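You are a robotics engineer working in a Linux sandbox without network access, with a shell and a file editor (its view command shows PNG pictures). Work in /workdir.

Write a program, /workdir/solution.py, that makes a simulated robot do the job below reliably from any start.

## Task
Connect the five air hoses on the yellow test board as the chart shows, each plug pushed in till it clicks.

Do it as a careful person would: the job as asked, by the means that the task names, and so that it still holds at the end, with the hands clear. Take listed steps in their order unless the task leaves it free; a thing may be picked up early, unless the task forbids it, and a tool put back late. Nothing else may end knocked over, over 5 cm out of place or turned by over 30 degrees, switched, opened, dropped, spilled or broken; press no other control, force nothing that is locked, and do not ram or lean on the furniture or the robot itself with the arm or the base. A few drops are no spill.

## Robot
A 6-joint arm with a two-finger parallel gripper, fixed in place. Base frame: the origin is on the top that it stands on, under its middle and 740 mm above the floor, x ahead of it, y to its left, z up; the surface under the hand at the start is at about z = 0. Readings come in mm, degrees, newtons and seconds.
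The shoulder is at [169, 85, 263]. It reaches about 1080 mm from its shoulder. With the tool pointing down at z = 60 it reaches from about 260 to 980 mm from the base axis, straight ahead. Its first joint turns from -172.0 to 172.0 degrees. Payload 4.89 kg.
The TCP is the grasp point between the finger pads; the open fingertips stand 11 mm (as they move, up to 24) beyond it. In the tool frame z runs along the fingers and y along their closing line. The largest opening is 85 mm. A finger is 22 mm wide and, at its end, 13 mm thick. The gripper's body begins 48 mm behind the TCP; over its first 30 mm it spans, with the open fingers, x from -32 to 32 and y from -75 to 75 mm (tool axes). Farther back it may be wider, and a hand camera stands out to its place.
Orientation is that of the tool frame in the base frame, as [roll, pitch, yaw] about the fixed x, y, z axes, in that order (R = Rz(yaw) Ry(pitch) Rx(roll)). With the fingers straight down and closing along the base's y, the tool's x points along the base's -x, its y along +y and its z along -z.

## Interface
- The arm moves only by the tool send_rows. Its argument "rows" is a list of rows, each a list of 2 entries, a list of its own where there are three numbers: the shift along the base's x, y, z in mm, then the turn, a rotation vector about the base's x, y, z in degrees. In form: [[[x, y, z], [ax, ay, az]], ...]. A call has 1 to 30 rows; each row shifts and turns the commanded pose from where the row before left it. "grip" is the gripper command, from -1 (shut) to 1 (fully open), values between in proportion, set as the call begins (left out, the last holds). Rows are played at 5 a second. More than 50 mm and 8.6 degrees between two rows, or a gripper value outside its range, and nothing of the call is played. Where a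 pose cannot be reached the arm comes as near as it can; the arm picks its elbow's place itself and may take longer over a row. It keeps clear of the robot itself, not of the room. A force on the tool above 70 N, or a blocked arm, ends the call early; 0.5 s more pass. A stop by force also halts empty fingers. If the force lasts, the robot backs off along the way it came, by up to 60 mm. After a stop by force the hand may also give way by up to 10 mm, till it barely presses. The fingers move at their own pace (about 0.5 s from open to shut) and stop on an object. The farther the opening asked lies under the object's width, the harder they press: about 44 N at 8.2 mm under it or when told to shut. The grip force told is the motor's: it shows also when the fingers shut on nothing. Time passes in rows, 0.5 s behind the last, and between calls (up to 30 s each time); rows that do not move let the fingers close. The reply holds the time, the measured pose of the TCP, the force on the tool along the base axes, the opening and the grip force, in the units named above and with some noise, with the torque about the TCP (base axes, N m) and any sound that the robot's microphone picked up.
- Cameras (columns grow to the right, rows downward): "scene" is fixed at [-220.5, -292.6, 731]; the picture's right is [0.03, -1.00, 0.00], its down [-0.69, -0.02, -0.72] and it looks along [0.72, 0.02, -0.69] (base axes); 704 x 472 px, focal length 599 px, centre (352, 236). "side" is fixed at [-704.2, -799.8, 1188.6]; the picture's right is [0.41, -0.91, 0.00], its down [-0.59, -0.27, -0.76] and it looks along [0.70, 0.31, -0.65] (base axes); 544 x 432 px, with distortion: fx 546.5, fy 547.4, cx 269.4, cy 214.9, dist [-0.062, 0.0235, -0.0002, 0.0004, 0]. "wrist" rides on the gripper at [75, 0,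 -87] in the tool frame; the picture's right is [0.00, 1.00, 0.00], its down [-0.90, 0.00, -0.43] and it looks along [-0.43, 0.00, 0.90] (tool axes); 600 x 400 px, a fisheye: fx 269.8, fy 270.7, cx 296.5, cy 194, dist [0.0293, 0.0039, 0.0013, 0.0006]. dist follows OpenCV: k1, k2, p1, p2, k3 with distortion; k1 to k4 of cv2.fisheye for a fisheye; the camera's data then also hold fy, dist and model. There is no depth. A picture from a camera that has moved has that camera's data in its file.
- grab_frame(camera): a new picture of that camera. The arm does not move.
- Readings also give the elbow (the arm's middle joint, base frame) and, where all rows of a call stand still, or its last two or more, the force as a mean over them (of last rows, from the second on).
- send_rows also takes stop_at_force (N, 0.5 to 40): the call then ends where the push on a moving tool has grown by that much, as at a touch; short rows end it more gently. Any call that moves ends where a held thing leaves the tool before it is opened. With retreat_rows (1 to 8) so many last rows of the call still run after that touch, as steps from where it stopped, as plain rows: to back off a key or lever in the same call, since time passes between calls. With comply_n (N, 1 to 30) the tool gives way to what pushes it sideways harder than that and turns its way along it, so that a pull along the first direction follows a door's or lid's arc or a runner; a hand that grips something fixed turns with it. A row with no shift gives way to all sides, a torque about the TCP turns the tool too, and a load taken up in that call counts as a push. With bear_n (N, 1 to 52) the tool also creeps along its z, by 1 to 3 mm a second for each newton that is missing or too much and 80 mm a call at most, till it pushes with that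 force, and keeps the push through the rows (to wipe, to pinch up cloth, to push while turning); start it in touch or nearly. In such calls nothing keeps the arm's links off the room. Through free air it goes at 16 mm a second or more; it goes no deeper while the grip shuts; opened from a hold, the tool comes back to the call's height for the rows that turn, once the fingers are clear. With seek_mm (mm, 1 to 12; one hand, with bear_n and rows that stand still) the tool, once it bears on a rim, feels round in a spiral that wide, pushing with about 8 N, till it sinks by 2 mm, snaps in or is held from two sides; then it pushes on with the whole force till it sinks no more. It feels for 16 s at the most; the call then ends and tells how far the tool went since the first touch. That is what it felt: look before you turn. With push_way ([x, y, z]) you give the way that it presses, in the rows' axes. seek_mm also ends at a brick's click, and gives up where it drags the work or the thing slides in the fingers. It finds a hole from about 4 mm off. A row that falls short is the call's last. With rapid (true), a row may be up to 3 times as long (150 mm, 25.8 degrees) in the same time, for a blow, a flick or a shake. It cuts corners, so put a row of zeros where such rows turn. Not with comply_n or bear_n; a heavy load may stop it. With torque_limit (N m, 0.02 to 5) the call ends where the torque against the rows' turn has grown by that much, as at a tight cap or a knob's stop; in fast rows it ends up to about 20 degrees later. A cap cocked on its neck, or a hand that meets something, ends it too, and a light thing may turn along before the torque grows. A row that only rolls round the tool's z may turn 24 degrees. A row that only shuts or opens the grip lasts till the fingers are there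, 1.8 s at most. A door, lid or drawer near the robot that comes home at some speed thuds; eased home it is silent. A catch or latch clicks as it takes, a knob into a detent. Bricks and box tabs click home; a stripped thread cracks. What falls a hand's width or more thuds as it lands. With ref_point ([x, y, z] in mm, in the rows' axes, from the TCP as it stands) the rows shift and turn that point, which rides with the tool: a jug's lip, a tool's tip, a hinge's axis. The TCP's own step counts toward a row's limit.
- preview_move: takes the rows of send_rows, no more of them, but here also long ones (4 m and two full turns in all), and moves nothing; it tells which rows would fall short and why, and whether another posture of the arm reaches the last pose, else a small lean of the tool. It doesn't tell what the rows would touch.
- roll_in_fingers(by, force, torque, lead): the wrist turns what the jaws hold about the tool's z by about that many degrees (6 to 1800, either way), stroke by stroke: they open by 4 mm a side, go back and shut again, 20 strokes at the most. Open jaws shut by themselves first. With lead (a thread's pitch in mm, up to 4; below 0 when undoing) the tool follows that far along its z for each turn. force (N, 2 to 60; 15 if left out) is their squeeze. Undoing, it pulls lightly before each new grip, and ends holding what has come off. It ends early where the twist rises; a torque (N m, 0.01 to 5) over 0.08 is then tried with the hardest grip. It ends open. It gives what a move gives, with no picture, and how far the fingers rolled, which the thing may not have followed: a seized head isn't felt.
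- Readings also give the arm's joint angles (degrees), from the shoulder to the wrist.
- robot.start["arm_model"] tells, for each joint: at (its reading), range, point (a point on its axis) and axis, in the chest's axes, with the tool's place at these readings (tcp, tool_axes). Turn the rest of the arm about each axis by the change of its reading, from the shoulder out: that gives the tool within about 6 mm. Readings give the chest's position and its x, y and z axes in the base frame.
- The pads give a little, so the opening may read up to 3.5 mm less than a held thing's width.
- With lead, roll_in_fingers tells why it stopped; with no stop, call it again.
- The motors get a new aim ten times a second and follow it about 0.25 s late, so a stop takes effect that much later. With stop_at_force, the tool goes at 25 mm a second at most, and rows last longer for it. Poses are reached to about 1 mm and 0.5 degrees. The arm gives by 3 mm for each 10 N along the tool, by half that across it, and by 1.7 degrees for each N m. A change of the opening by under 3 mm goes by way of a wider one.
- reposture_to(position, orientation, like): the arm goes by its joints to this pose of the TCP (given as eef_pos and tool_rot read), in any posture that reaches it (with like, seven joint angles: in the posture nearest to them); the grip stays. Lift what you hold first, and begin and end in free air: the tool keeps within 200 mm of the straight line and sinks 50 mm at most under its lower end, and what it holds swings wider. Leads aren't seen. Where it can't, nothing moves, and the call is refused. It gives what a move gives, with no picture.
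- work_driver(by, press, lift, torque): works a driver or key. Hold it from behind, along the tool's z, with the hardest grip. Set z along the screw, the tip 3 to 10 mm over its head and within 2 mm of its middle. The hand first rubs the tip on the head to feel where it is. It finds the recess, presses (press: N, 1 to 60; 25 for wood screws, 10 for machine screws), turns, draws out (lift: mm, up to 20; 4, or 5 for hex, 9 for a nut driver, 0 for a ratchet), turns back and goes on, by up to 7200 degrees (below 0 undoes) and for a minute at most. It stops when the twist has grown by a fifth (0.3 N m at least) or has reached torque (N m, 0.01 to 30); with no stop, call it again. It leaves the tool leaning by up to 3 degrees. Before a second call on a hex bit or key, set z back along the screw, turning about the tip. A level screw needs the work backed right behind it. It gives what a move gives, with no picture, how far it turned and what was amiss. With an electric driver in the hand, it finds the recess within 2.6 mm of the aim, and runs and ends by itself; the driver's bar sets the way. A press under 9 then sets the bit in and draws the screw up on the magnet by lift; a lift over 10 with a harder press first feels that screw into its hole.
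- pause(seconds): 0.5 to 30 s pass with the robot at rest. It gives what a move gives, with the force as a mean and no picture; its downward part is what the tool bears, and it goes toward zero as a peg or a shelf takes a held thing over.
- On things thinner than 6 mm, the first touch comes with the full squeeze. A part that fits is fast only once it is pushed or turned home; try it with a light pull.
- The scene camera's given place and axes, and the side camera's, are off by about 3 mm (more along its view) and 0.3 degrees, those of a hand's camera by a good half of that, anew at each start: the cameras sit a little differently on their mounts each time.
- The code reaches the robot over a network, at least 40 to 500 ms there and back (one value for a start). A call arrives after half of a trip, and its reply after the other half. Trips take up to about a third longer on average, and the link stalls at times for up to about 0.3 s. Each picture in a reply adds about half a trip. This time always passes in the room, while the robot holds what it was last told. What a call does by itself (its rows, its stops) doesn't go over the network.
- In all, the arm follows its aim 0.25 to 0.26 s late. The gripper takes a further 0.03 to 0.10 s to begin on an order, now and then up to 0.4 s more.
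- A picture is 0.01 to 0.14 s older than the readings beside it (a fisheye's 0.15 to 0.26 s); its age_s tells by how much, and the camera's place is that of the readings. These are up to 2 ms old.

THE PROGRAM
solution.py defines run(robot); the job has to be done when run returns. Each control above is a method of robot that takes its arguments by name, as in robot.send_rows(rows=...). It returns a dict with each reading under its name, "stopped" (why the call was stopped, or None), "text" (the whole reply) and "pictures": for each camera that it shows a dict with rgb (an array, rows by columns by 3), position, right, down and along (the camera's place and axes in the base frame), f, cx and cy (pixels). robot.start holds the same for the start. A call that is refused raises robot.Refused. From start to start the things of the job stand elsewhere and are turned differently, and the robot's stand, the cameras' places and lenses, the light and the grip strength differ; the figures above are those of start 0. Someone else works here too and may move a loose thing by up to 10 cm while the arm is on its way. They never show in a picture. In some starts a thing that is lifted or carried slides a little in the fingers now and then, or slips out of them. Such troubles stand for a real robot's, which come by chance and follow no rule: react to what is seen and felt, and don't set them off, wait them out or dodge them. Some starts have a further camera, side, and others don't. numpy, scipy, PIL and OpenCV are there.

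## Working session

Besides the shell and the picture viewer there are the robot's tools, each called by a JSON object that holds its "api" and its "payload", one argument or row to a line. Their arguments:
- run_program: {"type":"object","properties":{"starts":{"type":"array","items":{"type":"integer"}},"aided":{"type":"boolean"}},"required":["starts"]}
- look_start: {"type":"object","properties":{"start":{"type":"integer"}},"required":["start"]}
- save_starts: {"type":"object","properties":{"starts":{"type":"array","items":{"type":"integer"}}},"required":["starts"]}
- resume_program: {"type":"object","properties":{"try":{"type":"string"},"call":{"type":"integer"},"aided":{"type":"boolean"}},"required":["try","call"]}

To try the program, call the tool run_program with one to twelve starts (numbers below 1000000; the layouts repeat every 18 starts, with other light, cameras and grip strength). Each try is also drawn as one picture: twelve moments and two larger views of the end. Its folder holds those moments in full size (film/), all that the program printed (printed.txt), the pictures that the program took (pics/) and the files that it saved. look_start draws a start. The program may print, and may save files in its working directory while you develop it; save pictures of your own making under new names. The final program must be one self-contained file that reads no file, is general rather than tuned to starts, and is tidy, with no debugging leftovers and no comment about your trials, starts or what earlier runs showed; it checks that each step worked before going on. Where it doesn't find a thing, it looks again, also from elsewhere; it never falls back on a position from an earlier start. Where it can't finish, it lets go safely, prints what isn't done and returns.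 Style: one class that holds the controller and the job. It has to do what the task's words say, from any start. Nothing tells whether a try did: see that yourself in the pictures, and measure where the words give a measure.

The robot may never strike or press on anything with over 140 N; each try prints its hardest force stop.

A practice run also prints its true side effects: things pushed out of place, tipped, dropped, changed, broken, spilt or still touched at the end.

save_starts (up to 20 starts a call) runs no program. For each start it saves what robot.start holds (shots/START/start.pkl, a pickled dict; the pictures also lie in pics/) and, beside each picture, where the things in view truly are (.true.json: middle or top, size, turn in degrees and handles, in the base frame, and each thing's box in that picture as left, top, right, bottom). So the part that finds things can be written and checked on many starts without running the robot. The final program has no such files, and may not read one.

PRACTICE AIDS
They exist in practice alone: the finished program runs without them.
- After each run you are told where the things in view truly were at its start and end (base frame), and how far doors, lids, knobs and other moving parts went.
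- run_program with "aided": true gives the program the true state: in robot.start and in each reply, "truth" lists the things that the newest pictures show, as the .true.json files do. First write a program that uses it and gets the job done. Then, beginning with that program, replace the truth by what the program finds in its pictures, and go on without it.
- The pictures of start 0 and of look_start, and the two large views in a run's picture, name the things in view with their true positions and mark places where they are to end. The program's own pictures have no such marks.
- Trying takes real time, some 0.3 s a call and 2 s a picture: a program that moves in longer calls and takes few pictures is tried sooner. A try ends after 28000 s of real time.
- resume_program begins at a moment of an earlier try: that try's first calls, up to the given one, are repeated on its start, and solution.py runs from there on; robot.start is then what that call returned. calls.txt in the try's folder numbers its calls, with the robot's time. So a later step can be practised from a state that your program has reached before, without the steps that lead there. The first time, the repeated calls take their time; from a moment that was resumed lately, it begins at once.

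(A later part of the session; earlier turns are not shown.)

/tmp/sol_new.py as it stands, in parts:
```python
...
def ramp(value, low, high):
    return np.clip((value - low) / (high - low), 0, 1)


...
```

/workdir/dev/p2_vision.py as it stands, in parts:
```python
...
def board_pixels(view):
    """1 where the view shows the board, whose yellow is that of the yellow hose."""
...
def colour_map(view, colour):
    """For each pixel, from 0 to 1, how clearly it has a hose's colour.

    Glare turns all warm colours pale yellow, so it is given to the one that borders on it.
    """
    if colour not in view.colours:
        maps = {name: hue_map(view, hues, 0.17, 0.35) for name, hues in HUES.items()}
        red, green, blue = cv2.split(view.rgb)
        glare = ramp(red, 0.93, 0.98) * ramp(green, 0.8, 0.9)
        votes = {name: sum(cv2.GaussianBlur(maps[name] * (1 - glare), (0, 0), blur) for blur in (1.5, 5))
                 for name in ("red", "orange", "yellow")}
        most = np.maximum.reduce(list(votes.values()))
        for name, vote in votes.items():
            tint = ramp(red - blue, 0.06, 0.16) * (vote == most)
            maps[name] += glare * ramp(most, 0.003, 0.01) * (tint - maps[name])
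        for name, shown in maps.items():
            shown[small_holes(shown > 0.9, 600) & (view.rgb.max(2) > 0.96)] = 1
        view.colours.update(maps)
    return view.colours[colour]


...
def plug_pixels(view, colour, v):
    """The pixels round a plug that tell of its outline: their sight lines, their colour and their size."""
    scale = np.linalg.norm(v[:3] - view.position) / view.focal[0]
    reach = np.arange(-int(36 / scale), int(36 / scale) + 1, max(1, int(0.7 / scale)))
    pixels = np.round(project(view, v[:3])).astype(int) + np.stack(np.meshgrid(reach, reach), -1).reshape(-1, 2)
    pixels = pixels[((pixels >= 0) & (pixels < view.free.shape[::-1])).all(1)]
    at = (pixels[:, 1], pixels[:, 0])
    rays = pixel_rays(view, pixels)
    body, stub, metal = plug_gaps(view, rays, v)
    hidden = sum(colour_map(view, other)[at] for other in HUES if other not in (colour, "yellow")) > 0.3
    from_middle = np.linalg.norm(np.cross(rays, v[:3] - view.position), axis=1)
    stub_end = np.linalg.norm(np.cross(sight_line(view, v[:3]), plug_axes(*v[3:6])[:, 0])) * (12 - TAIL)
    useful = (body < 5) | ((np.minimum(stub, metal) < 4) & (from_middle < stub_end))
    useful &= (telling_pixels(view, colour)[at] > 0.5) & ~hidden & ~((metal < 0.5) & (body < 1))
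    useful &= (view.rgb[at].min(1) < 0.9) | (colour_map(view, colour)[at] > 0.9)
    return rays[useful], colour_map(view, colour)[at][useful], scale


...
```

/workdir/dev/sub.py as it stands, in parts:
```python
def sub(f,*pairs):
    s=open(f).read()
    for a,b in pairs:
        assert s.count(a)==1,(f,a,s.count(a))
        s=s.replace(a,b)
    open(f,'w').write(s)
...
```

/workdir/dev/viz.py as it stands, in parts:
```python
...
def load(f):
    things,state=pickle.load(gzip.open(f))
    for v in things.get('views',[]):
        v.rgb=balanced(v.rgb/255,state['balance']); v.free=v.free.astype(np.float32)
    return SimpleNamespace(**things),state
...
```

```bash
cd /workdir/dev; sed -n 431,860p p4_job.py; cat t_main.py; cat build.sh
```

```text
                return np.clip(side * (TOUCH_GAP - gap), -11, 11)
        return 0.0

    def aim_tip(self, socket, azimuth, extra_lean):
        """Correct the hold by touch; most of the tip's offset comes from the plug's turning in the fingers.

        Tells whether the tip was about where it was thought to be.
        """
        offset = self.feel_tip(socket, azimuth)
        lean = 0.6 * np.degrees(offset / TIP_LEVER) + extra_lean
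        for part in (1.0, 0.6, 0.3, 0.0):
            hold = corrected_hold(self.hold, offset, part * lean)
            position, rotation = socket_pose(hold, socket, azimuth, TIP - SEATED)
            places = position - np.outer((0, 25, BACK_OFF), rotation[:, 2])
            if self.pose_costs(places, [rotation] * 3, tips=-6.0, body=3.0, opening=self.opening)[0].max() < np.inf:
                break
        self.note("lean", lean, part, hold.slant)
        self.hold = hold
        return abs(offset) < 7

    def rock_in(self, socket, azimuth):
        """Bear on a plug that has stuck half-way in, and rock it round its tip as far as there is room."""
        position, rotation = self.pose
        pivot = SOCKETS[socket] - 4 * UP
        sizes, phases = np.minimum(np.arange(1, 15) / 4, 1)[:, None], np.radians(45.0 * np.arange(14))[:, None]
        tilts = sizes * (5 * np.cos(phases) * heading(azimuth + 90) + 3 * np.sin(phases) * heading(azimuth))
        turns = Rotation.from_rotvec(tilts, degrees=True).as_matrix()
        room = self.pose_costs(pivot + turns @ (position - pivot), turns @ rotation, tips=-6.0, body=4.0,
                               opening=self.opening)[0] < np.inf
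        steps = np.diff(np.pad(tilts * room[:, None], ((1, 2), (0, 0))), axis=0) @ self.axes.T
        self.send([[[0, 0, 0], step.tolist()] for step in steps], bear_n=18, comply_n=2, push_way=[0, 0, -1],
                  ref_point=(self.axes @ (pivot - position)).tolist())
        self.note("MISHAP0", "rock", socket, int(room.sum()), self.depth_in(socket), self.heard.split(), str(self.reading["stopped"])[:50])

    def press_home(self, socket):
        """Push the held plug on down till the force rises."""
        position, rotation = self.pose
        stopped = self.follow([(position - (21 - self.depth_in(socket)) * UP, rotation)], 1.0, stop_at_force=15.0)
        self.note("press", bool(stopped), self.depth_in(socket), self.reading["force"], self.heard.split())
        if self.reading["force"][2] > 6:
            self.follow([(self.pose[0] + TOOL_GIVE * self.reading["force"][2] * UP, self.pose[1])], 3.0)
            self.note("eased", self.depth_in(socket), self.reading["force"])

    def push_in(self, socket):
        """Push the held plug into the socket under it till it clicks, and let go of it."""
        azimuth = azimuth_of(self.pose[1][:, 0])
        for extra_lean in (0, -5, 10, -5):
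            self.check_hold(0.2 if extra_lean else -1.0)
            if not self.aim_tip(socket, azimuth, extra_lean) and not self.aim_tip(socket, azimuth, 0):
                raise RuntimeError(f"the {self.hold.colour} plug has turned in the fingers")
            self.move([socket_pose(self.hold, socket, azimuth, depth) for depth in (-10.0, -5.0)], 5.0, 3.0, settle=2)
            self.listen()
            stopped = self.follow([socket_pose(self.hold, socket, azimuth, 7.0)], 1.5, stop_at_force=4.0)
            self.note("push", bool(stopped), self.depth_in(socket), (self.held_plug()[0] - SOCKETS[socket])[:2], self.reading["force"], self.heard.split())
            if stopped and self.depth_in(socket) < 6.5:
                self.rest(5, bear_n=16, seek_mm=3, push_way=[0, 0, -1])
                self.note("seek", str(self.reading["stopped"])[17:50], self.depth_in(socket), (self.held_plug()[0] - SOCKETS[socket])[:2], self.heard.split())
            for _ in range(2):
                if "snap" not in self.heard and self.depth_in(socket) > 3:
                    self.rock_in(socket, azimuth)
            if self.depth_in(socket) > 3:
                self.press_home(socket)
            if "snap" in self.heard:
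                self.seated[socket] = self.hold.colour
                return self.release()
            self.note("MISHAP0", "no click", socket)
            self.move([(self.pose[0] + 22 * UP, self.pose[1])], 5.0)
            self.move([socket_pose(self.hold, socket, azimuth, -18.0)], 5.0, settle=2)
        raise RuntimeError(f"the plug did not click into {socket}")

    def listen(self):
        """Begin to listen afresh; a plug that was heard to pop out calls for a check of all."""
        self.doubt |= "pop" in self.heard
        if set(self.heard.split()) - {"snap"}: self.note("MISHAP0", "heard", self.heard.split())
        self.heard = ""

    # The job

    def seated_ends(self, colour):
        return [socket for socket in PLAN[colour] if socket in self.seated]

    def sockets_of(self, colour):
        """The two sockets of a hose, one that has its plug coming first."""
        return sorted(PLAN[colour], key=lambda socket: socket not in self.seated)

    def plug_first(self, views):
        """Carry the held hose to one of its sockets, set the free end down in front, and push the held plug in."""
        colour = self.hold.colour
        for plan in [plan for plan in self.plan_landings(views) if plan.cost < 220][:8]:
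            spot = landing_spot(plan.socket, plan.bearing)
            self.note("landing", plan.cost, plan.socket, plan.bearing, plan.rest - plan.bearing)
            way = self.steer(self.hanging_stages(spot, plan.facing, (300.0, 245.0)) + self.landing_stages(plan))
            if way:
                self.hold.far_end = spot
                self.carry(way)
                self.film()
                self.expect_free_end(colour, plan.socket, plan.rest)
                self.planned[colour] = (plan.socket, plan.bearing)
                return self.push_in(plan.socket)
        self.note("MISHAP0", "regrasp", [round(p.cost) for p in self.plan_landings(views)[:3]])
        self.shifted.append(colour)
        self.lay_down()

    def expect_free_end(self, colour, socket, bearing):
        self.landings[colour] = bearing
        self.bows[colour] = hose_bow(socket, landing_spot(socket, bearing) + 18 * UP, heading(bearing, 42))[:-3]

    def urgency(self, colour):
        """A hose that ends at the limit of the arm's reach should come early, while there is most room."""
        far_socket = self.origin + self.axes @ SOCKETS[PLAN[colour][1]]
        return max(np.linalg.norm((far_socket - self.arm.pivot)[:2]) - 770, 0) / 4

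    def choose_move(self, grasps, crossings):
        """Think through the order of the loose hoses. Gives the first grasp, and whether that hose only goes aside."""
        edge = self.table_edge
        slipping = {colour for colour, line in self.lines.items() if (line[:, 1] < edge - 10).sum() > 6}
        across = {colour for colour, line in self.lines.items() if (line[:, 1] > BOARD_PARTS[0, 0, 1] + 22).sum() > 11}
        harms = [[(c.upper, drag_harm(self.lines[c.upper], c.place, grasp.plug.far_end, edge)) for c in crossings
                  if c.lower == grasp.plug.colour] for grasp in grasps]

        def after_grasp(colour, aside, moved, waiting):
            moved |= {colour}
            if aside:
                return 25 + 25 * self.shifted.count(colour) + 60 * bool(slipping - moved) + rest(moved, waiting)
            if waiting & set(COMES_AFTER[colour]):
                return np.inf
            return 60 * bool((slipping | across) - moved) - self.urgency(colour) + 0.85 * rest(moved, waiting - {colour})

        def moves(moved, waiting):
            for grasp, harm in zip(grasps, harms):
                if grasp.plug.colour not in moved:
                    cost = grasp.costs_without(moved).min() + sum(part for upper, part in harm if upper not in moved)
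                    for aside in (True,) if grasp.plug.bare else (False, True):
                        yield cost + 30 * grasp.plug.bare + after_grasp(grasp.plug.colour, aside, moved, waiting), grasp, aside

        @cache
        def rest(moved, waiting):
            blind = [(8 if colour in moved else 150) + after_grasp(colour, False, moved, waiting) for colour in waiting]
            return min(blind + [move[0] for move in moves(moved, waiting)], default=0.0)

        awaited = frozenset(colour for colour in PLAN if not self.seated_ends(colour) and self.unseen[colour] < 6)
        cost, grasp, aside = min(moves(frozenset(), awaited), key=lambda move: move[0], default=(np.inf, None, False))
        self.note("moves", slipping or "", across or "", *[f"{g.plug.colour[0]}{'~' * g.plug.bare}{g.centre[0]:.0f}{'a' * a}={c:.0f}" for c, g, a in sorted(moves(frozenset(), awaited), key=lambda move: move[0])[:6]], *[f"{c.upper[0]}>{c.lower[0]}" for c in crossings])
        if cost == np.inf:
            raise RuntimeError("no hose can be taken")
        return grasp, aside

    def find_loose_hoses(self):
        """Look for the loose hoses, also from elsewhere if one doesn't show. Gives their plugs and the views."""
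        loose = [colour for colour in PLAN if not self.seated_ends(colour)]
        views = self.survey()
        hoses = {colour: find_hose(views, colour, self.table_edge) for colour in loose}
        missing = [colour for colour in loose if not hoses[colour][0]]
        if missing:
            self.note("MISHAP0", "missing", missing)
            views += self.attempt(lambda: self.survey(wide=True)) or []
            hoses.update({colour: find_hose(views, colour, self.table_edge) for colour in missing})
        self.lines = {colour: line for colour, (plugs, line) in hoses.items() if plugs}
        for colour in loose:
            self.unseen[colour] = 0 if colour in self.lines else self.unseen[colour] + 1
        return [plug for plugs, _ in hoses.values() for plug in plugs], views

    def begin_hose(self):
        """Connect one end of the next hose, or first move a hose that is in the way of that."""
        plugs, views = self.find_loose_hoses()
        grasps = [self.plan_grasp(plug, views, {}) for plug in plugs]
        for colour, line in self.lines.items():
            if all(grasp.cost > 40 for grasp in grasps if grasp.plug.colour == colour):
                grasps += [self.plan_grasp(stretch, views, {}) for stretch in bare_stretches(colour, line)]
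        self.note("grasps", *[f"{g.plug.colour}{g.centre.round().astype(int).tolist()}={g.cost:.0f}{''.join(c[0] for c in g.touches)}" for g in grasps if not g.plug.bare])
        grasp, aside = self.choose_move(grasps, find_crossings(views, self.lines))
        plug, colour = grasp.plug, grasp.plug.colour
        self.note("CHOSE", colour, "aside" if aside else "", "bare" if plug.bare else "")
        del self.lines[colour]
        if plug.bare:
            self.pinch(grasp)
        elif not self.take(colour, plug.centre, plug.angles[0], {} if aside else self.first_sequel(colour)):
            self.refused.append(plug.centre)
            raise RuntimeError(f"the {colour} plug could not be made out or reached")
        self.hold.far_end = plug.far_end
        if aside:
            self.shifted.append(colour)
            self.lay_down()
        else:
            self.plug_first(views)

    def find_free_end(self, colour, socket):
        """Where the free plug of a hose with one end in this socket rests, or None; and the views that were taken."""
        bearing = self.landings[colour]
        spot = landing_spot(socket, bearing)
        self.look_at(spot, [back * heading(bearing) + height * UP for height in (320, 370) for back in (0, -60, -120)],
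                     bearing + np.array([0, 20, -20, 45, -45, 90, -90]))
        view = self.look()
        self.keep("landed", views=[view], colour=colour)
        mouths = np.array(list(SOCKETS.values())) - view.position
        places = [view.position + ray * (view.position[2] - 18) / -ray[2] for ray in body_rays(view, colour)
                  if np.linalg.norm(np.cross(mouths, ray), axis=1).min() > 14]
        places = [place for place in places if 200 < np.linalg.norm((place - SOCKETS[socket])[:2]) < 330
                  and np.linalg.norm(place - spot) < 330 and self.table_edge - 20 < place[1] < 100]
        if len(places) == 1:
            self.note("landed", places[0] - spot, bearing_of(socket, places[0]), np.linalg.norm((places[0] - SOCKETS[socket])[:2]))
            return places[0], [view]
        self.note("MISHAP0", "free end not at once", len(places))
        views = self.survey() + [view]
        places = [plug.centre for plug in find_plugs(views, colour)] + places
        return min(places, key=lambda place: np.linalg.norm(place - spot), default=None), views

    def sweep(self, colour, place, costs):
        """Push the bow of a hose round its seated end with shut fingers, till its free plug rests in a better spot."""
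        socket = self.sockets_of(colour)[0]
        foot, start = SOCKETS[socket] * (1, 1, 0), bearing_of(socket, place)
        reach = np.linalg.norm((place - foot)[:2])
        insets, leads, azimuths, tilts = spread((1, 3, 5), (48, 34), range(0, 360, 20), (0, 20, -20))
        rotations = tool_axes(azimuths, tilts)
        touches = self.bows[colour][-insets.astype(int)]
        radii, heights = np.linalg.norm((touches - foot)[:, :2], axis=1), np.maximum(touches[:, 2] - 32, 22)
        for goal in BEARINGS[np.argsort(costs + np.abs(BEARINGS - start) / 5)[:10]]:
            side, track = np.sign(goal - start), foot + reach * heading(np.linspace(start, goal, 9))
            if abs(goal - start) < 12 or track[:, 1].min() < min(self.table_edge + 45, place[1] - 1):
                continue
            first = bearing_of(socket, touches) - side * np.degrees(leads / radii)
            last = goal + side * (4 * self.tries[colour] - 6)
            arc = [first + part * (last - first) for part in (0, 0, 0.25, 0.5, 0.75, 1, 0.8, 0.8)]
            path = [foot + radii[:, None] * heading(bearings) + np.outer(heights + lift, UP)
                    - FINGER_REACH * rotations[:, :, 2] for bearings, lift in zip(arc, (90, 0, 0, 0, 0, 0, 0, 90))]
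            with self.ignoring(colour):
                total, joints = zip(*[self.pose_costs(positions, rotations, tips=5.0) for positions in path])
            total = np.max(total, 0) + 2.5 * insets - leads / 3 + np.abs(tilts) / 10 + crowding(azimuths, start + 180)
            total[np.ptp(np.array(joints)[:, :, 5], axis=0) > 90] = np.inf
            total += self.pose_costs(path[0], rotations)[0] / 4
            best = total.argmin()
            if total[best] < 60:
                self.note("MISHAP0", "sweep", colour, start, goal, total[best], insets[best], leads[best], azimuths[best], tilts[best])
                way = [(positions[best], rotations[best]) for positions in path]
                self.travel([(way[0][0] + 10 * UP, way[0][1])])
                self.set_opening(2.0)
                self.move(way[1:], 10.0)
                self.set_opening(PICK_OPENING)
                return self.expect_free_end(colour, socket, goal)
        self.tries[colour] += 2
        raise RuntimeError(f"the {colour} hose can't be swept to a better spot")

    def replug(self, colour):
        """Pull the one seated plug of a hose out again, and begin that hose anew."""
        socket = self.sockets_of(colour)[0]
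        self.note("MISHAP0", "replug", colour)
        self.botched.append(self.planned[colour])
        self.tries[colour] = 0
        self.grip_seated(socket)
        self.hold.far_end = landing_spot(socket, self.landings[colour])
        del self.seated[socket], self.bows[colour]
        self.listen()
        self.move([(self.pose[0] + 25 * UP, self.pose[1])], 3.0)
        self.heard = ""
        self.plug_first([])

    def finish_hose(self, colour):
        """Connect the free end of a hose; if it can't be had where it rests, move it or begin the hose anew."""
        first, second = self.sockets_of(colour)
        self.expect_free_end(colour, first, self.landings[colour])
        self.tries[colour] += 1
        place, views = self.find_free_end(colour, first)
        if place is None or self.tries[colour] > 7:
            return self.replug(colour)
        bearing = bearing_of(first, place)
        self.expect_free_end(colour, first, bearing)
        costs = self.resting_costs(colour, views)
        with self.ignoring(colour):
            sequel = self.second_sequel(first, second)
        limit = costs.min() + 15 + 12 * self.tries[colour] if self.tries[colour] < 5 else np.inf
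        if not self.take(colour, place, bearing, sequel, limit):
            return self.sweep(colour, place, costs)
        stances = self.stances(self.hold, second, azimuth_of(SOCKETS[first] - SOCKETS[second]))
        way = self.steer(self.round_stages(SOCKETS[first], SOCKETS[second], 90.0) + [self.socket_stage(second, stances)])
        if not way:
            raise RuntimeError(f"no clear way to {second}")
        self.carry(way)
        self.push_in(second)
        self.bows[colour] = hose_bow(first, SOCKETS[second] + SEATED * UP, -UP)
        self.film()

    def inspect(self):
        """Look at the seated plugs; press again on those that stand high or don't show. Tells whether all were home."""
        slopes, distances, azimuths = spread((13, 21, 30), (195, 235), (270, 250, 290, 232, 308))
        views = []
        for target in ((-260, 59, 85), (-125, 35, 80), (-20, 0, 80), (60, 0, 80), (222, 59, 85)):
            self.look_at(target, heading(azimuths, -slopes) * distances[:, None], (270, 250, 290, 232, 308),
                         slopes + distances / 10 + np.abs(azimuths - 270) / 10)
            views.append(self.look())
        self.keep("inspect", views=views)
        suspects = {}
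        for socket, colour in self.seated.items():
            collar = SOCKETS[socket] + COLLAR * UP
            sights = [collar_rise(view, colour, SOCKETS[socket]) for view in views
                      if sample(view, view.free, collar) > 0.9 and np.linalg.norm(view.position - collar) < 290]
            rises = [rise for rise, score in sights if score > 0.5]
            self.note("inspect", socket, np.round(sights, 1))
            play = 1.3 if self.doubt else 1.6 if self.seated_stance(socket)[0] < 40 else 2.8
            if not rises and self.pressed.count(socket) < 1 + self.doubt:
                suspects[socket] = 0.0
            elif rises and np.median(rises) > play + self.pressed.count(socket):
                suspects[socket] = np.median(rises)
        for socket, rise in suspects.items():
            self.note("MISHAP0", "press again", socket, rise)
            self.pressed.append(socket)
            self.grip_seated(socket, rise)
            self.press_home(socket)
            self.release()
        self.doubt = False
        return not suspects

    def put_down(self):
        """Put the held plug back on the table."""
        colour = self.hold.colour
        if not self.seated_ends(colour):
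            return self.lay_down()
        socket = self.sockets_of(colour)[0]
        costs = self.resting_costs(colour, []) + np.abs(BEARINGS - self.landings[colour]) / 10
        swings = np.arange(-60.0, 61.0, 10.0)
        for bearing in BEARINGS[np.argsort(costs)[:12:2]]:
            spot = landing_spot(socket, bearing)
            way = self.steer(self.round_stages(SOCKETS[socket], spot, 42.0) + [
                (spot + height * UP, bearing + swings, 42.0, np.abs(swings) / 10) for height in (90, 55, 24)])
            if way:
                self.note("put down", bearing)
                self.carry(way)
                return self.expect_free_end(colour, socket, bearing)
        raise RuntimeError("no clear way back to the table")

    def recover(self):
        """After a setback: put down what is still held, and let go."""
        self.setbacks += 1
        self.bows = {colour: bow for colour, bow in self.bows.items() if self.seated_ends(colour)}
        self.rest(2)
        if self.hold and self.reading["opening"] > self.hold.least:
            centre = self.held_plug()[0]
            if centre[2] > 30 and all(np.linalg.norm(centre - SOCKETS[socket]) > 22 for socket in self.seated):
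                self.attempt(self.put_down)
        self.attempt(self.release)

    def step(self):
        """Do the next piece of the job; tells whether all is done."""
        ends = {colour: len(self.seated_ends(colour)) for colour in PLAN}
        self.listen()
        if not self.calibrated:
            self.locate_board()
        if self.doubt or len(self.seated) == len(SOCKETS):
            return self.inspect() and len(self.seated) == len(SOCKETS)
        if 1 in ends.values():
            self.finish_hose(min(ends, key=lambda colour: ends[colour] != 1))
        else:
            self.begin_hose()
        return False

    def attempt(self, action):
        """Gives what an action gives, or None if it met with trouble."""
        try:
            return action()
        except (RuntimeError, ValueError, LookupError, TypeError, self.robot.Refused) as trouble:
            print(f"Setback: {trouble}")
            self.note("MISHAP" if isinstance(trouble, RuntimeError) else "MISHAP0", repr(trouble)[:120])
            if not isinstance(trouble, RuntimeError): import traceback; traceback.print_exc()
            self.film()
            return None

    def withdraw(self):
        """Take the hand up, clear of the board and the hoses."""
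        self.look_at((0, -100, 0), [(x, -70, z) for z in (385, 430) for x in (0, 100, -100)], (270, 250, 290))

    def work(self):
        done = False
        for _ in range(MOST_STEPS):
            done = self.attempt(self.step)
            if done or self.setbacks == MOST_SETBACKS:
                break
            if done is None:
                self.recover()
        if self.hold:
            self.recover()
        if self.calibrated:
            self.attempt(self.withdraw)
        for colour, sockets in PLAN.items():
            for socket in sockets:
                if socket not in self.seated:
                    print(f"Not done: the {colour} hose is not plugged into {socket}.")
        if not done and len(self.seated) == len(SOCKETS):
            print("Not done: the last check that all plugs are home.")
        self.note("SEATED", len(self.seated), done, "setbacks", self.setbacks)

    # DEV
    def film(self):
        self.robot.grab_frame(camera="scene")

    def keep(self, tag, **things):
        import pickle, gzip
        if "views" in things:
            things["views"] = [SimpleNamespace(**{**vars(v), "colours": {}, "rgb": v.raw, "raw": None, "free": v.free > 0.5}) for v in things["views"]]
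        state = {k: v for k, v in vars(self).items() if k not in ("robot", "log")}
        state["reading"] = {k: v for k, v in self.reading.items() if k != "pictures"}
        pickle.dump((things, state), gzip.open(f"k{self.reading['time_s']:04.0f}_{tag}.pkl", "wb", 1))

    def tell(self, plug):
        if plug is None:
            return self.note("plug None")
        off = None
        if self.truth:
            T = [(np.array(t["centre"]) - self.origin) @ self.axes for t in self.truth if t["name"] == plug.colour + " hose plug"]
            H = [(np.array(c) - self.origin) @ self.axes for t in self.truth if t["name"] == plug.colour + " air hose" for c in t["corners"]]
            if T:
                q = min(T, key=lambda q: np.linalg.norm(q - plug.centre))
                A = plug_axes(*plug.angles[:2], 0)
                off = (q - plug.centre) @ A - (2.5, 0, 0)
                if H:
                    d = unit(q - min(H, key=lambda h: np.linalg.norm(h - q))) @ A
                    off = np.r_[off, np.degrees(d[1:])]
        self.note(" plug", plug.centre.round(1), plug.angles.round(), np.array(plug.errors), plug.grow, plug.stub, "true off", None if off is None else off.round(1))

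    def note(self, *things):
        line = f"[{self.reading['time_s']:.0f}] " + " ".join(str(np.round(np.asarray(t, float), 2).tolist() if isinstance(t, (np.ndarray, float, np.floating)) else t) for t in things)
        open("log.txt", "a").write(line + "\n")
        if things[0] in ("MISHAP", "MISHAP0", "SEATED"):
            print(line)


def run(robot):
    HoseJob(robot).work()
cd /workdir/dev; cat p1_head.py p2_vision.py p3_ctrl.py p4_job.py ${1:-t_main.py} > ../solution.py; python3 -m pyflakes ../solution.py 2>/dev/null; python3 -c "import ast;ast.parse(open('../solution.py').read())"
```

```bash
cd /workdir/dev; cat o43.py; echo ------; cat o44.py; echo ------; cat o45.py; echo ------; cat o46.py; echo -----; cat viz.py; cat sub.py
```

```text
from viz import *
import sys
rows=[]
for f,c in (('026_start63/k0197_survey.pkl','orange'),('026_start63/k0285_survey.pkl','yellow')):
    T,s=load('../runs/'+f)
    P=[((np.array(t['centre'])-s['origin'])@s['axes']) for t in s['truth'] if t['name']==c+' hose plug']
    print([len(body_rays(v,c)) for v in T.views],[ (p.centre,p.errors) for p in find_plugs(T.views,c)])
    for p in P:
        pl=fit_plug(T.views,c,p); print(c,p,pl and (pl.centre,pl.angles,np.array(pl.errors),pl.grow,pl.stub))
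        r=[]
        for v in T.views:
            r+=crop(v,pl,30,200)
            print('   ',sample(v,v.free,p),sample(v,v.rgb,pl.centre+5*UP),cv2.cvtColor(sample(v,v.rgb,pl.centre+5*UP)[None,None],cv2.COLOR_RGB2HSV)[0,0])
        rows.append(r)
sheet(rows)
------
import sys; sys.path.insert(0,'/tmp')
from viz import *
import importlib,copy
mods={k:importlib.import_module('sol_'+k) for k in sys.argv[3:]}
kind,part=sys.argv[1],int(sys.argv[2])
res=[]; cv2.setNumThreads(1)
fs=sorted(glob.glob(f'../runs/02[1-9]*/k*{kind}.pkl'))
for f in fs[part::2]:
    T,s=load(f)
    if not s.get('truth'): continue
    G=0
    for v in T.views:
        r,g,b=cv2.split(v.rgb); G+=((r>0.96)&(g>0.85)&(r-b>0.08)&(telling_pixels(v,'yellow')>0.5)&(np.indices(r.shape)[0]<230)).sum()
    cols=[T.plug.colour] if kind=='take' and T.plug else ['red','orange','yellow'] if kind!='take' else []
    if G<(300 if kind=='take' else 500) and sum(map(ord,f))%6: continue
    for c in cols:
        if kind!='take' and c in s['seated'].values(): continue
        P=[((np.array(t['centre'])-s['origin'])@s['axes']) for t in s['truth'] if t['name']==c+' hose plug']
        if kind=='take' and c not in ('red','orange','yellow'): continue
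        out={}
        for k,m in mods.items():
            V=[SimpleNamespace(**{**vars(v),'colours':{}}) for v in T.views]
            pl=[m.fit_plug(V,c,T.plug.centre,T.plug.angles)] if kind=='take' else m.find_plugs(V,c)
            out[k]=[(p.centre+2.5*p.axis*0.4,p.sound,max(p.errors)) for p in pl if p]
        res.append((f,c,P,out,G))
pickle.dump(res,open(f'/tmp/r44_{kind}{part}.pkl','wb'))
------
from viz import *
for kind in ('take','survey'):
    R=sum([pickle.load(open(f'/tmp/r44_{kind}{i}.pkl','rb')) for i in (0,1)],[])
    print(kind,len(R))
    for k in R[0][3]:
        E=[];found=tot=false=0
        for f,c,P,out,G in R:
            P=np.array(P).reshape(-1,3); L=[q for q in out[k] if q[1]]
            d=[(q[0]-P[np.linalg.norm(P-q[0],axis=1).argmin()]) for q in L] if len(P) else []
            for q,e in zip(L,d):
                if np.linalg.norm(e)>10: false+=1; print('   false',k,f[8:],c,q[0])
                else: E.append(e); found+=1
            tot+=1 if kind=='take' else ((P[:,1]<100)&(P[:,2]>0)).sum() if len(P) else 0
        E=np.array(E); n=np.linalg.norm(E,axis=1)
        print(k,'found',found,'of',tot,'false',false,'mean',E.mean(0),'sd',E.std(0),'>2.5:',(n>2.5).sum(),'>4:',(n>4).sum())
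------
from viz import *
R=sum([pickle.load(open(f'/tmp/r44_take{i}.pkl','rb')) for i in (0,1)],[])
rows=[]
for f,c,P,out,G in R:
    if out['old'] and out['old'][0][1] and not out['new'][0][1]:
        T,s=load(f); pl=fit_plug(T.views,c,T.plug.centre,T.plug.angles); print(f,c,pl.centre,np.array(pl.errors),pl.grow,pl.stub,out['old'][0][2])
        rows.append(sum([list(crop(v,pl,34,190)) for v in T.views],[]))
sheet(rows)
for f in ('024_start20/k0245_survey.pkl','026_start50/k0105_survey.pkl','026_start58/k0386_survey.pkl','026_start69/k0175_survey.pkl','021_start14/k0188_survey.pkl','025_start18/k0172_survey.pkl'):
    T,s=load('../runs/'+f); print(f,[(p.centre.round(),round(trace_hose(T.views,p,-274)[1],2)) for p in find_plugs(T.views,'orange')])
-----
import sys; sys.path.insert(0,'/workdir')
from solution import *
def crop(view,p,size=26,out=300,colour=None):
    """zoomed picture, colour map, with model outline"""
    scale=np.linalg.norm(p.centre-view.position)/view.focal[0]
    c=project(view,p.centre); r=size/scale
    g=np.stack(np.meshgrid(np.linspace(-r,r,out),np.linspace(-r,r,out)),-1)+c
    gf=g.astype(np.float32)
    im=np.clip(cv2.remap(view.rgb,gf,None,cv2.INTER_CUBIC)[...,::-1]*255,0,255).astype(np.uint8)
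    m=cv2.remap(colour_map(view,p.colour),gf,None,cv2.INTER_NEAREST)
    mm=cv2.cvtColor((m*200).astype(np.uint8),cv2.COLOR_GRAY2BGR)
    b,s,me=plug_gaps(view,pixel_rays(view,g.reshape(-1,2)),np.r_[p.centre,p.angles])
    for a,col in ((b,(255,0,255)),(s,(255,255,0))):
        cs=cv2.findContours((a.reshape(out,out)<0).astype(np.uint8),cv2.RETR_LIST,cv2.CHAIN_APPROX_NONE)[0]
        cv2.drawContours(im,cs,-1,col,1); cv2.drawContours(mm,cs,-1,col,1)
    return im,mm
def sheet(rows,f='/tmp/a.png'):
    w=max(sum(i.shape[1] for i in r) for r in rows)
    R=[np.hstack(r) for r in rows]
    cv2.imwrite(f,np.vstack([cv2.copyMakeBorder(r,0,0,0,w-r.shape[1],0) for r in R]))
import pickle,gzip,glob
def load(f):
    things,state=pickle.load(gzip.open(f))
    for v in things.get('views',[]):
        v.rgb=balanced(v.rgb/255,state['balance']); v.free=v.free.astype(np.float32)
    return SimpleNamespace(**things),state
def bgr(v): return np.clip(v.rgb[...,::-1]*255,0,255).astype(np.uint8)
def job(state,n):
    st=pickle.load(open(f'/workdir/shots/{n%18}/start.pkl','rb'))
    j=HoseJob(SimpleNamespace(start=st)); vars(j).update(state); return j
np.set_printoptions(precision=2,suppress=True,linewidth=200)
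def sub(f,*pairs):
    s=open(f).read()
    for a,b in pairs:
        assert s.count(a)==1,(f,a,s.count(a))
        s=s.replace(a,b)
    open(f,'w').write(s)
def between(f,a,b,new):
    s=open(f).read(); i=s.index(a); j=s.index(b,i+1); open(f,'w').write(s[:i]+new+s[j:])
```

```bash
cd /workdir/dev; python3 - <<'E'
from sub import *
sub('p2_vision.py',
('''    Glare turns all warm colours pale yellow, so it is given to the one that borders on it.''',
 '''    Glare turns all warm colours pale yellow, so off the board it is given to the one that borders on it.'''),
('''            maps[name] += glare * ramp(most, 0.003, 0.01) * (tint - maps[name])''',
 '''            maps[name] += glare * (1 - board_pixels(view)) * ramp(most, 0.003, 0.01) * (tint - maps[name])'''),
('''    useful &= (view.rgb[at].min(1) < 0.9) | (colour_map(view, colour)[at] > 0.9)
''',''))
E
sh build.sh; cp ../solution.py /tmp/sol_new.py
(timeout 560 python3 o44.py take 0 old new & timeout 560 python3 o44.py take 1 old new; wait); ls -la /tmp/r44_*; python3 o45.py | grep -v "false .* .*survey"
```

```text
-rw-r--r-- 1 agent agent 94059 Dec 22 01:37 /tmp/r44_survey0.pkl
-rw-r--r-- 1 agent agent 90459 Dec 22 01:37 /tmp/r44_survey1.pkl
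-rw-r--r-- 1 agent agent 31476 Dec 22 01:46 /tmp/r44_take0.pkl
-rw-r--r-- 1 agent agent 28345 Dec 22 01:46 /tmp/r44_take1.pkl
take 171
old found 167 of 171 false 0 mean [0.35 0.15 0.13] sd [1.67 1.24 0.69] >2.5: 18 >4: 16
new found 167 of 171 false 0 mean [0.35 0.15 0.13] sd [1.67 1.24 0.69] >2.5: 19 >4: 16
survey 318
old found 544 of 607 false 9 mean [0.48 0.28 0.2 ] sd [1.56 0.66 1.41] >2.5: 79 >4: 30
mid found 561 of 607 false 6 mean [0.49 0.28 0.16] sd [1.54 0.64 1.38] >2.5: 85 >4: 28
new found 561 of 607 false 6 mean [0.49 0.28 0.16] sd [1.54 0.64 1.38] >2.5: 84 >4: 28
```

```bash
cd /workdir/dev; python3 - <<'E'
from viz import *
R=sum([pickle.load(open(f'/tmp/r44_take{i}.pkl','rb')) for i in (0,1)],[])
for f,c,P,out,G in R:
    P=np.array(P).reshape(-1,3)
    for q in out['new']:
        if q[1] and len(P):
            e=q[0]-P[np.linalg.norm(P-q[0],axis=1).argmin()]
            if np.linalg.norm(e)>4: print(f[8:],c,q[0],e,q[2])
E
python3 o43.py
```

```text
025_start50/k0224_take.pkl red [-326.13  -98.52    6.66] [-0.71 -4.71 -0.09] 0.15540180122704833
025_start50/k0377_take.pkl red [ 228.05 -224.94   12.7 ] [ 5.98  2.87 -0.06] 0.1842324697228438
025_start50/k0543_take.pkl yellow [ 193.91 -150.81   15.96] [ 5.11  3.12 -1.8 ] 0.1924742664237218
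025_start50/k0626_take.pkl yellow [  98.34 -262.01   10.48] [ 6.14 -0.73 -0.28] 0.1820833088832224
025_start50/k0828_take.pkl yellow [ 176.56 -173.18   14.13] [ 4.67  3.82 -1.63] 0.20815476891458065
025_start50/k1043_take.pkl yellow [ -57.81 -240.09   16.76] [ 6.08 -2.24  0.01] 0.21865847988611384
025_start50/k1676_take.pkl yellow [-180.16 -184.48   19.35] [ 3.94 -5.18  1.6 ] 0.22959078616468032
025_start50/k2033_take.pkl yellow [-182.2  -178.29   18.25] [ 4.92 -2.99 -1.5 ] 0.17997094775378308
025_start50/k0156_take.pkl red [-245.09 -205.54    7.8 ] [ 0.94 -5.02  1.05] 0.1442018980135534
025_start50/k0297_take.pkl red [-225.52 -136.23    9.33] [-0.23 -4.79  0.58] 0.1527674170623785
025_start50/k0470_take.pkl yellow [  77.63 -228.93    7.58] [ 5.54  3.43 -0.17] 0.20307681062533905
025_start50/k0802_take.pkl yellow [ 180.88 -178.43   15.17] [ 5.98  3.55 -0.58] 0.16647946503179176
025_start50/k0937_take.pkl yellow [  -2.23 -253.39   16.77] [ 6.6  -0.73  0.02] 0.16088677782819613
025_start50/k1366_take.pkl yellow [-206.64 -156.64   15.96] [ 2.57 -4.26 -1.8 ] 0.20298654916163067
025_start50/k1492_take.pkl yellow [-221.34  -73.1    13.41] [-3.84 -2.68  0.65] 0.23366485108042073
025_start50/k1849_take.pkl yellow [-180.85 -172.14   17.12] [ 5.29 -1.84 -1.64] 0.24201539666298857
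[6, 5, 5, 2] [(array([  87.06, -248.02,    6.57]), [np.float64(0.11593424268382534), np.float64(0.13167139229811087), np.float64(0.16214989113611608)]), (array([-286.85, -184.8 ,    4.9 ]), [np.float64(0.22711017792222452), np.float64(0.15902113918801686), np.float64(0.1626235808694293), np.float64(0.15214591296779756)])]
orange [-287.58 -184.19    7.18] (array([-286.87, -184.78,    4.95]), array([167.32,   9.34,  -3.02]), array([0.23, 0.16, 0.16, 0.15]), np.float64(0.06568159295231178), np.float32(0.9997238))
    1.0 [1.   1.   0.92] [60.    0.08  1.  ]
    1.0 [1.   0.96 0.75] [51.22  0.25  1.  ]
    1.0 [1.   1.   0.84] [60.    0.16  1.  ]
    1.0 [1.   1.   0.86] [60.14  0.14  1.  ]
orange [  88.39 -248.37    7.18] (array([  86.93, -248.07,    6.6 ]), array([351.79,   2.99,  -8.92]), array([0.12, 0.12, 0.15]), np.float64(0.5017091154991042), np.float32(0.9999556))
    1.0 [1.   1.   0.88] [58.37  0.12  1.  ]
    0.0 [0. 0. 0.] [0. 0. 0.]
    1.0 [1.   0.99 0.75] [57.31  0.25  1.  ]
    1.0 [1.   0.9  0.66] [43.23  0.34  1.  ]
[1, 1, 2, 6] [(array([ 127.98, -161.47,    7.23]), [np.float64(0.16797522221470776), np.float64(0.11749342112293705), np.float64(0.1524056291979262), np.float64(0.15477193887181234)])]
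yellow [-241.6  -244.21    7.18] (array([-239.79, -243.28,    2.85]), array([200.45,  12.33,  -7.8 ]), array([0.18, 0.19, 0.27]), np.float64(-0.3599348231679859), np.float32(0.9872693))
    1.0 [1. 1. 1.] [131.76   0.     1.  ]
    1.0 [1.   1.   0.92] [59.77  0.08  1.  ]
    0.0 [0. 0. 0.] [0. 0. 0.]
    1.0 [1.  1.  0.9] [60.   0.1  1. ]
yellow [ 129.44 -162.39    7.18] (array([ 127.97, -161.47,    7.23]), array([ 2.96, -1.01, -6.48]), array([0.17, 0.12, 0.15, 0.15]), np.float64(0.5129579552908223), np.float32(1.0))
    1.0 [1.   1.   0.86] [59.76  0.13  1.  ]
    1.0 [1.   1.   0.82] [59.9   0.18  1.  ]
    1.0 [1.   1.   0.86] [60.    0.14  1.  ]
    1.0 [1.   1.   0.93] [60.    0.07  1.  ]
```

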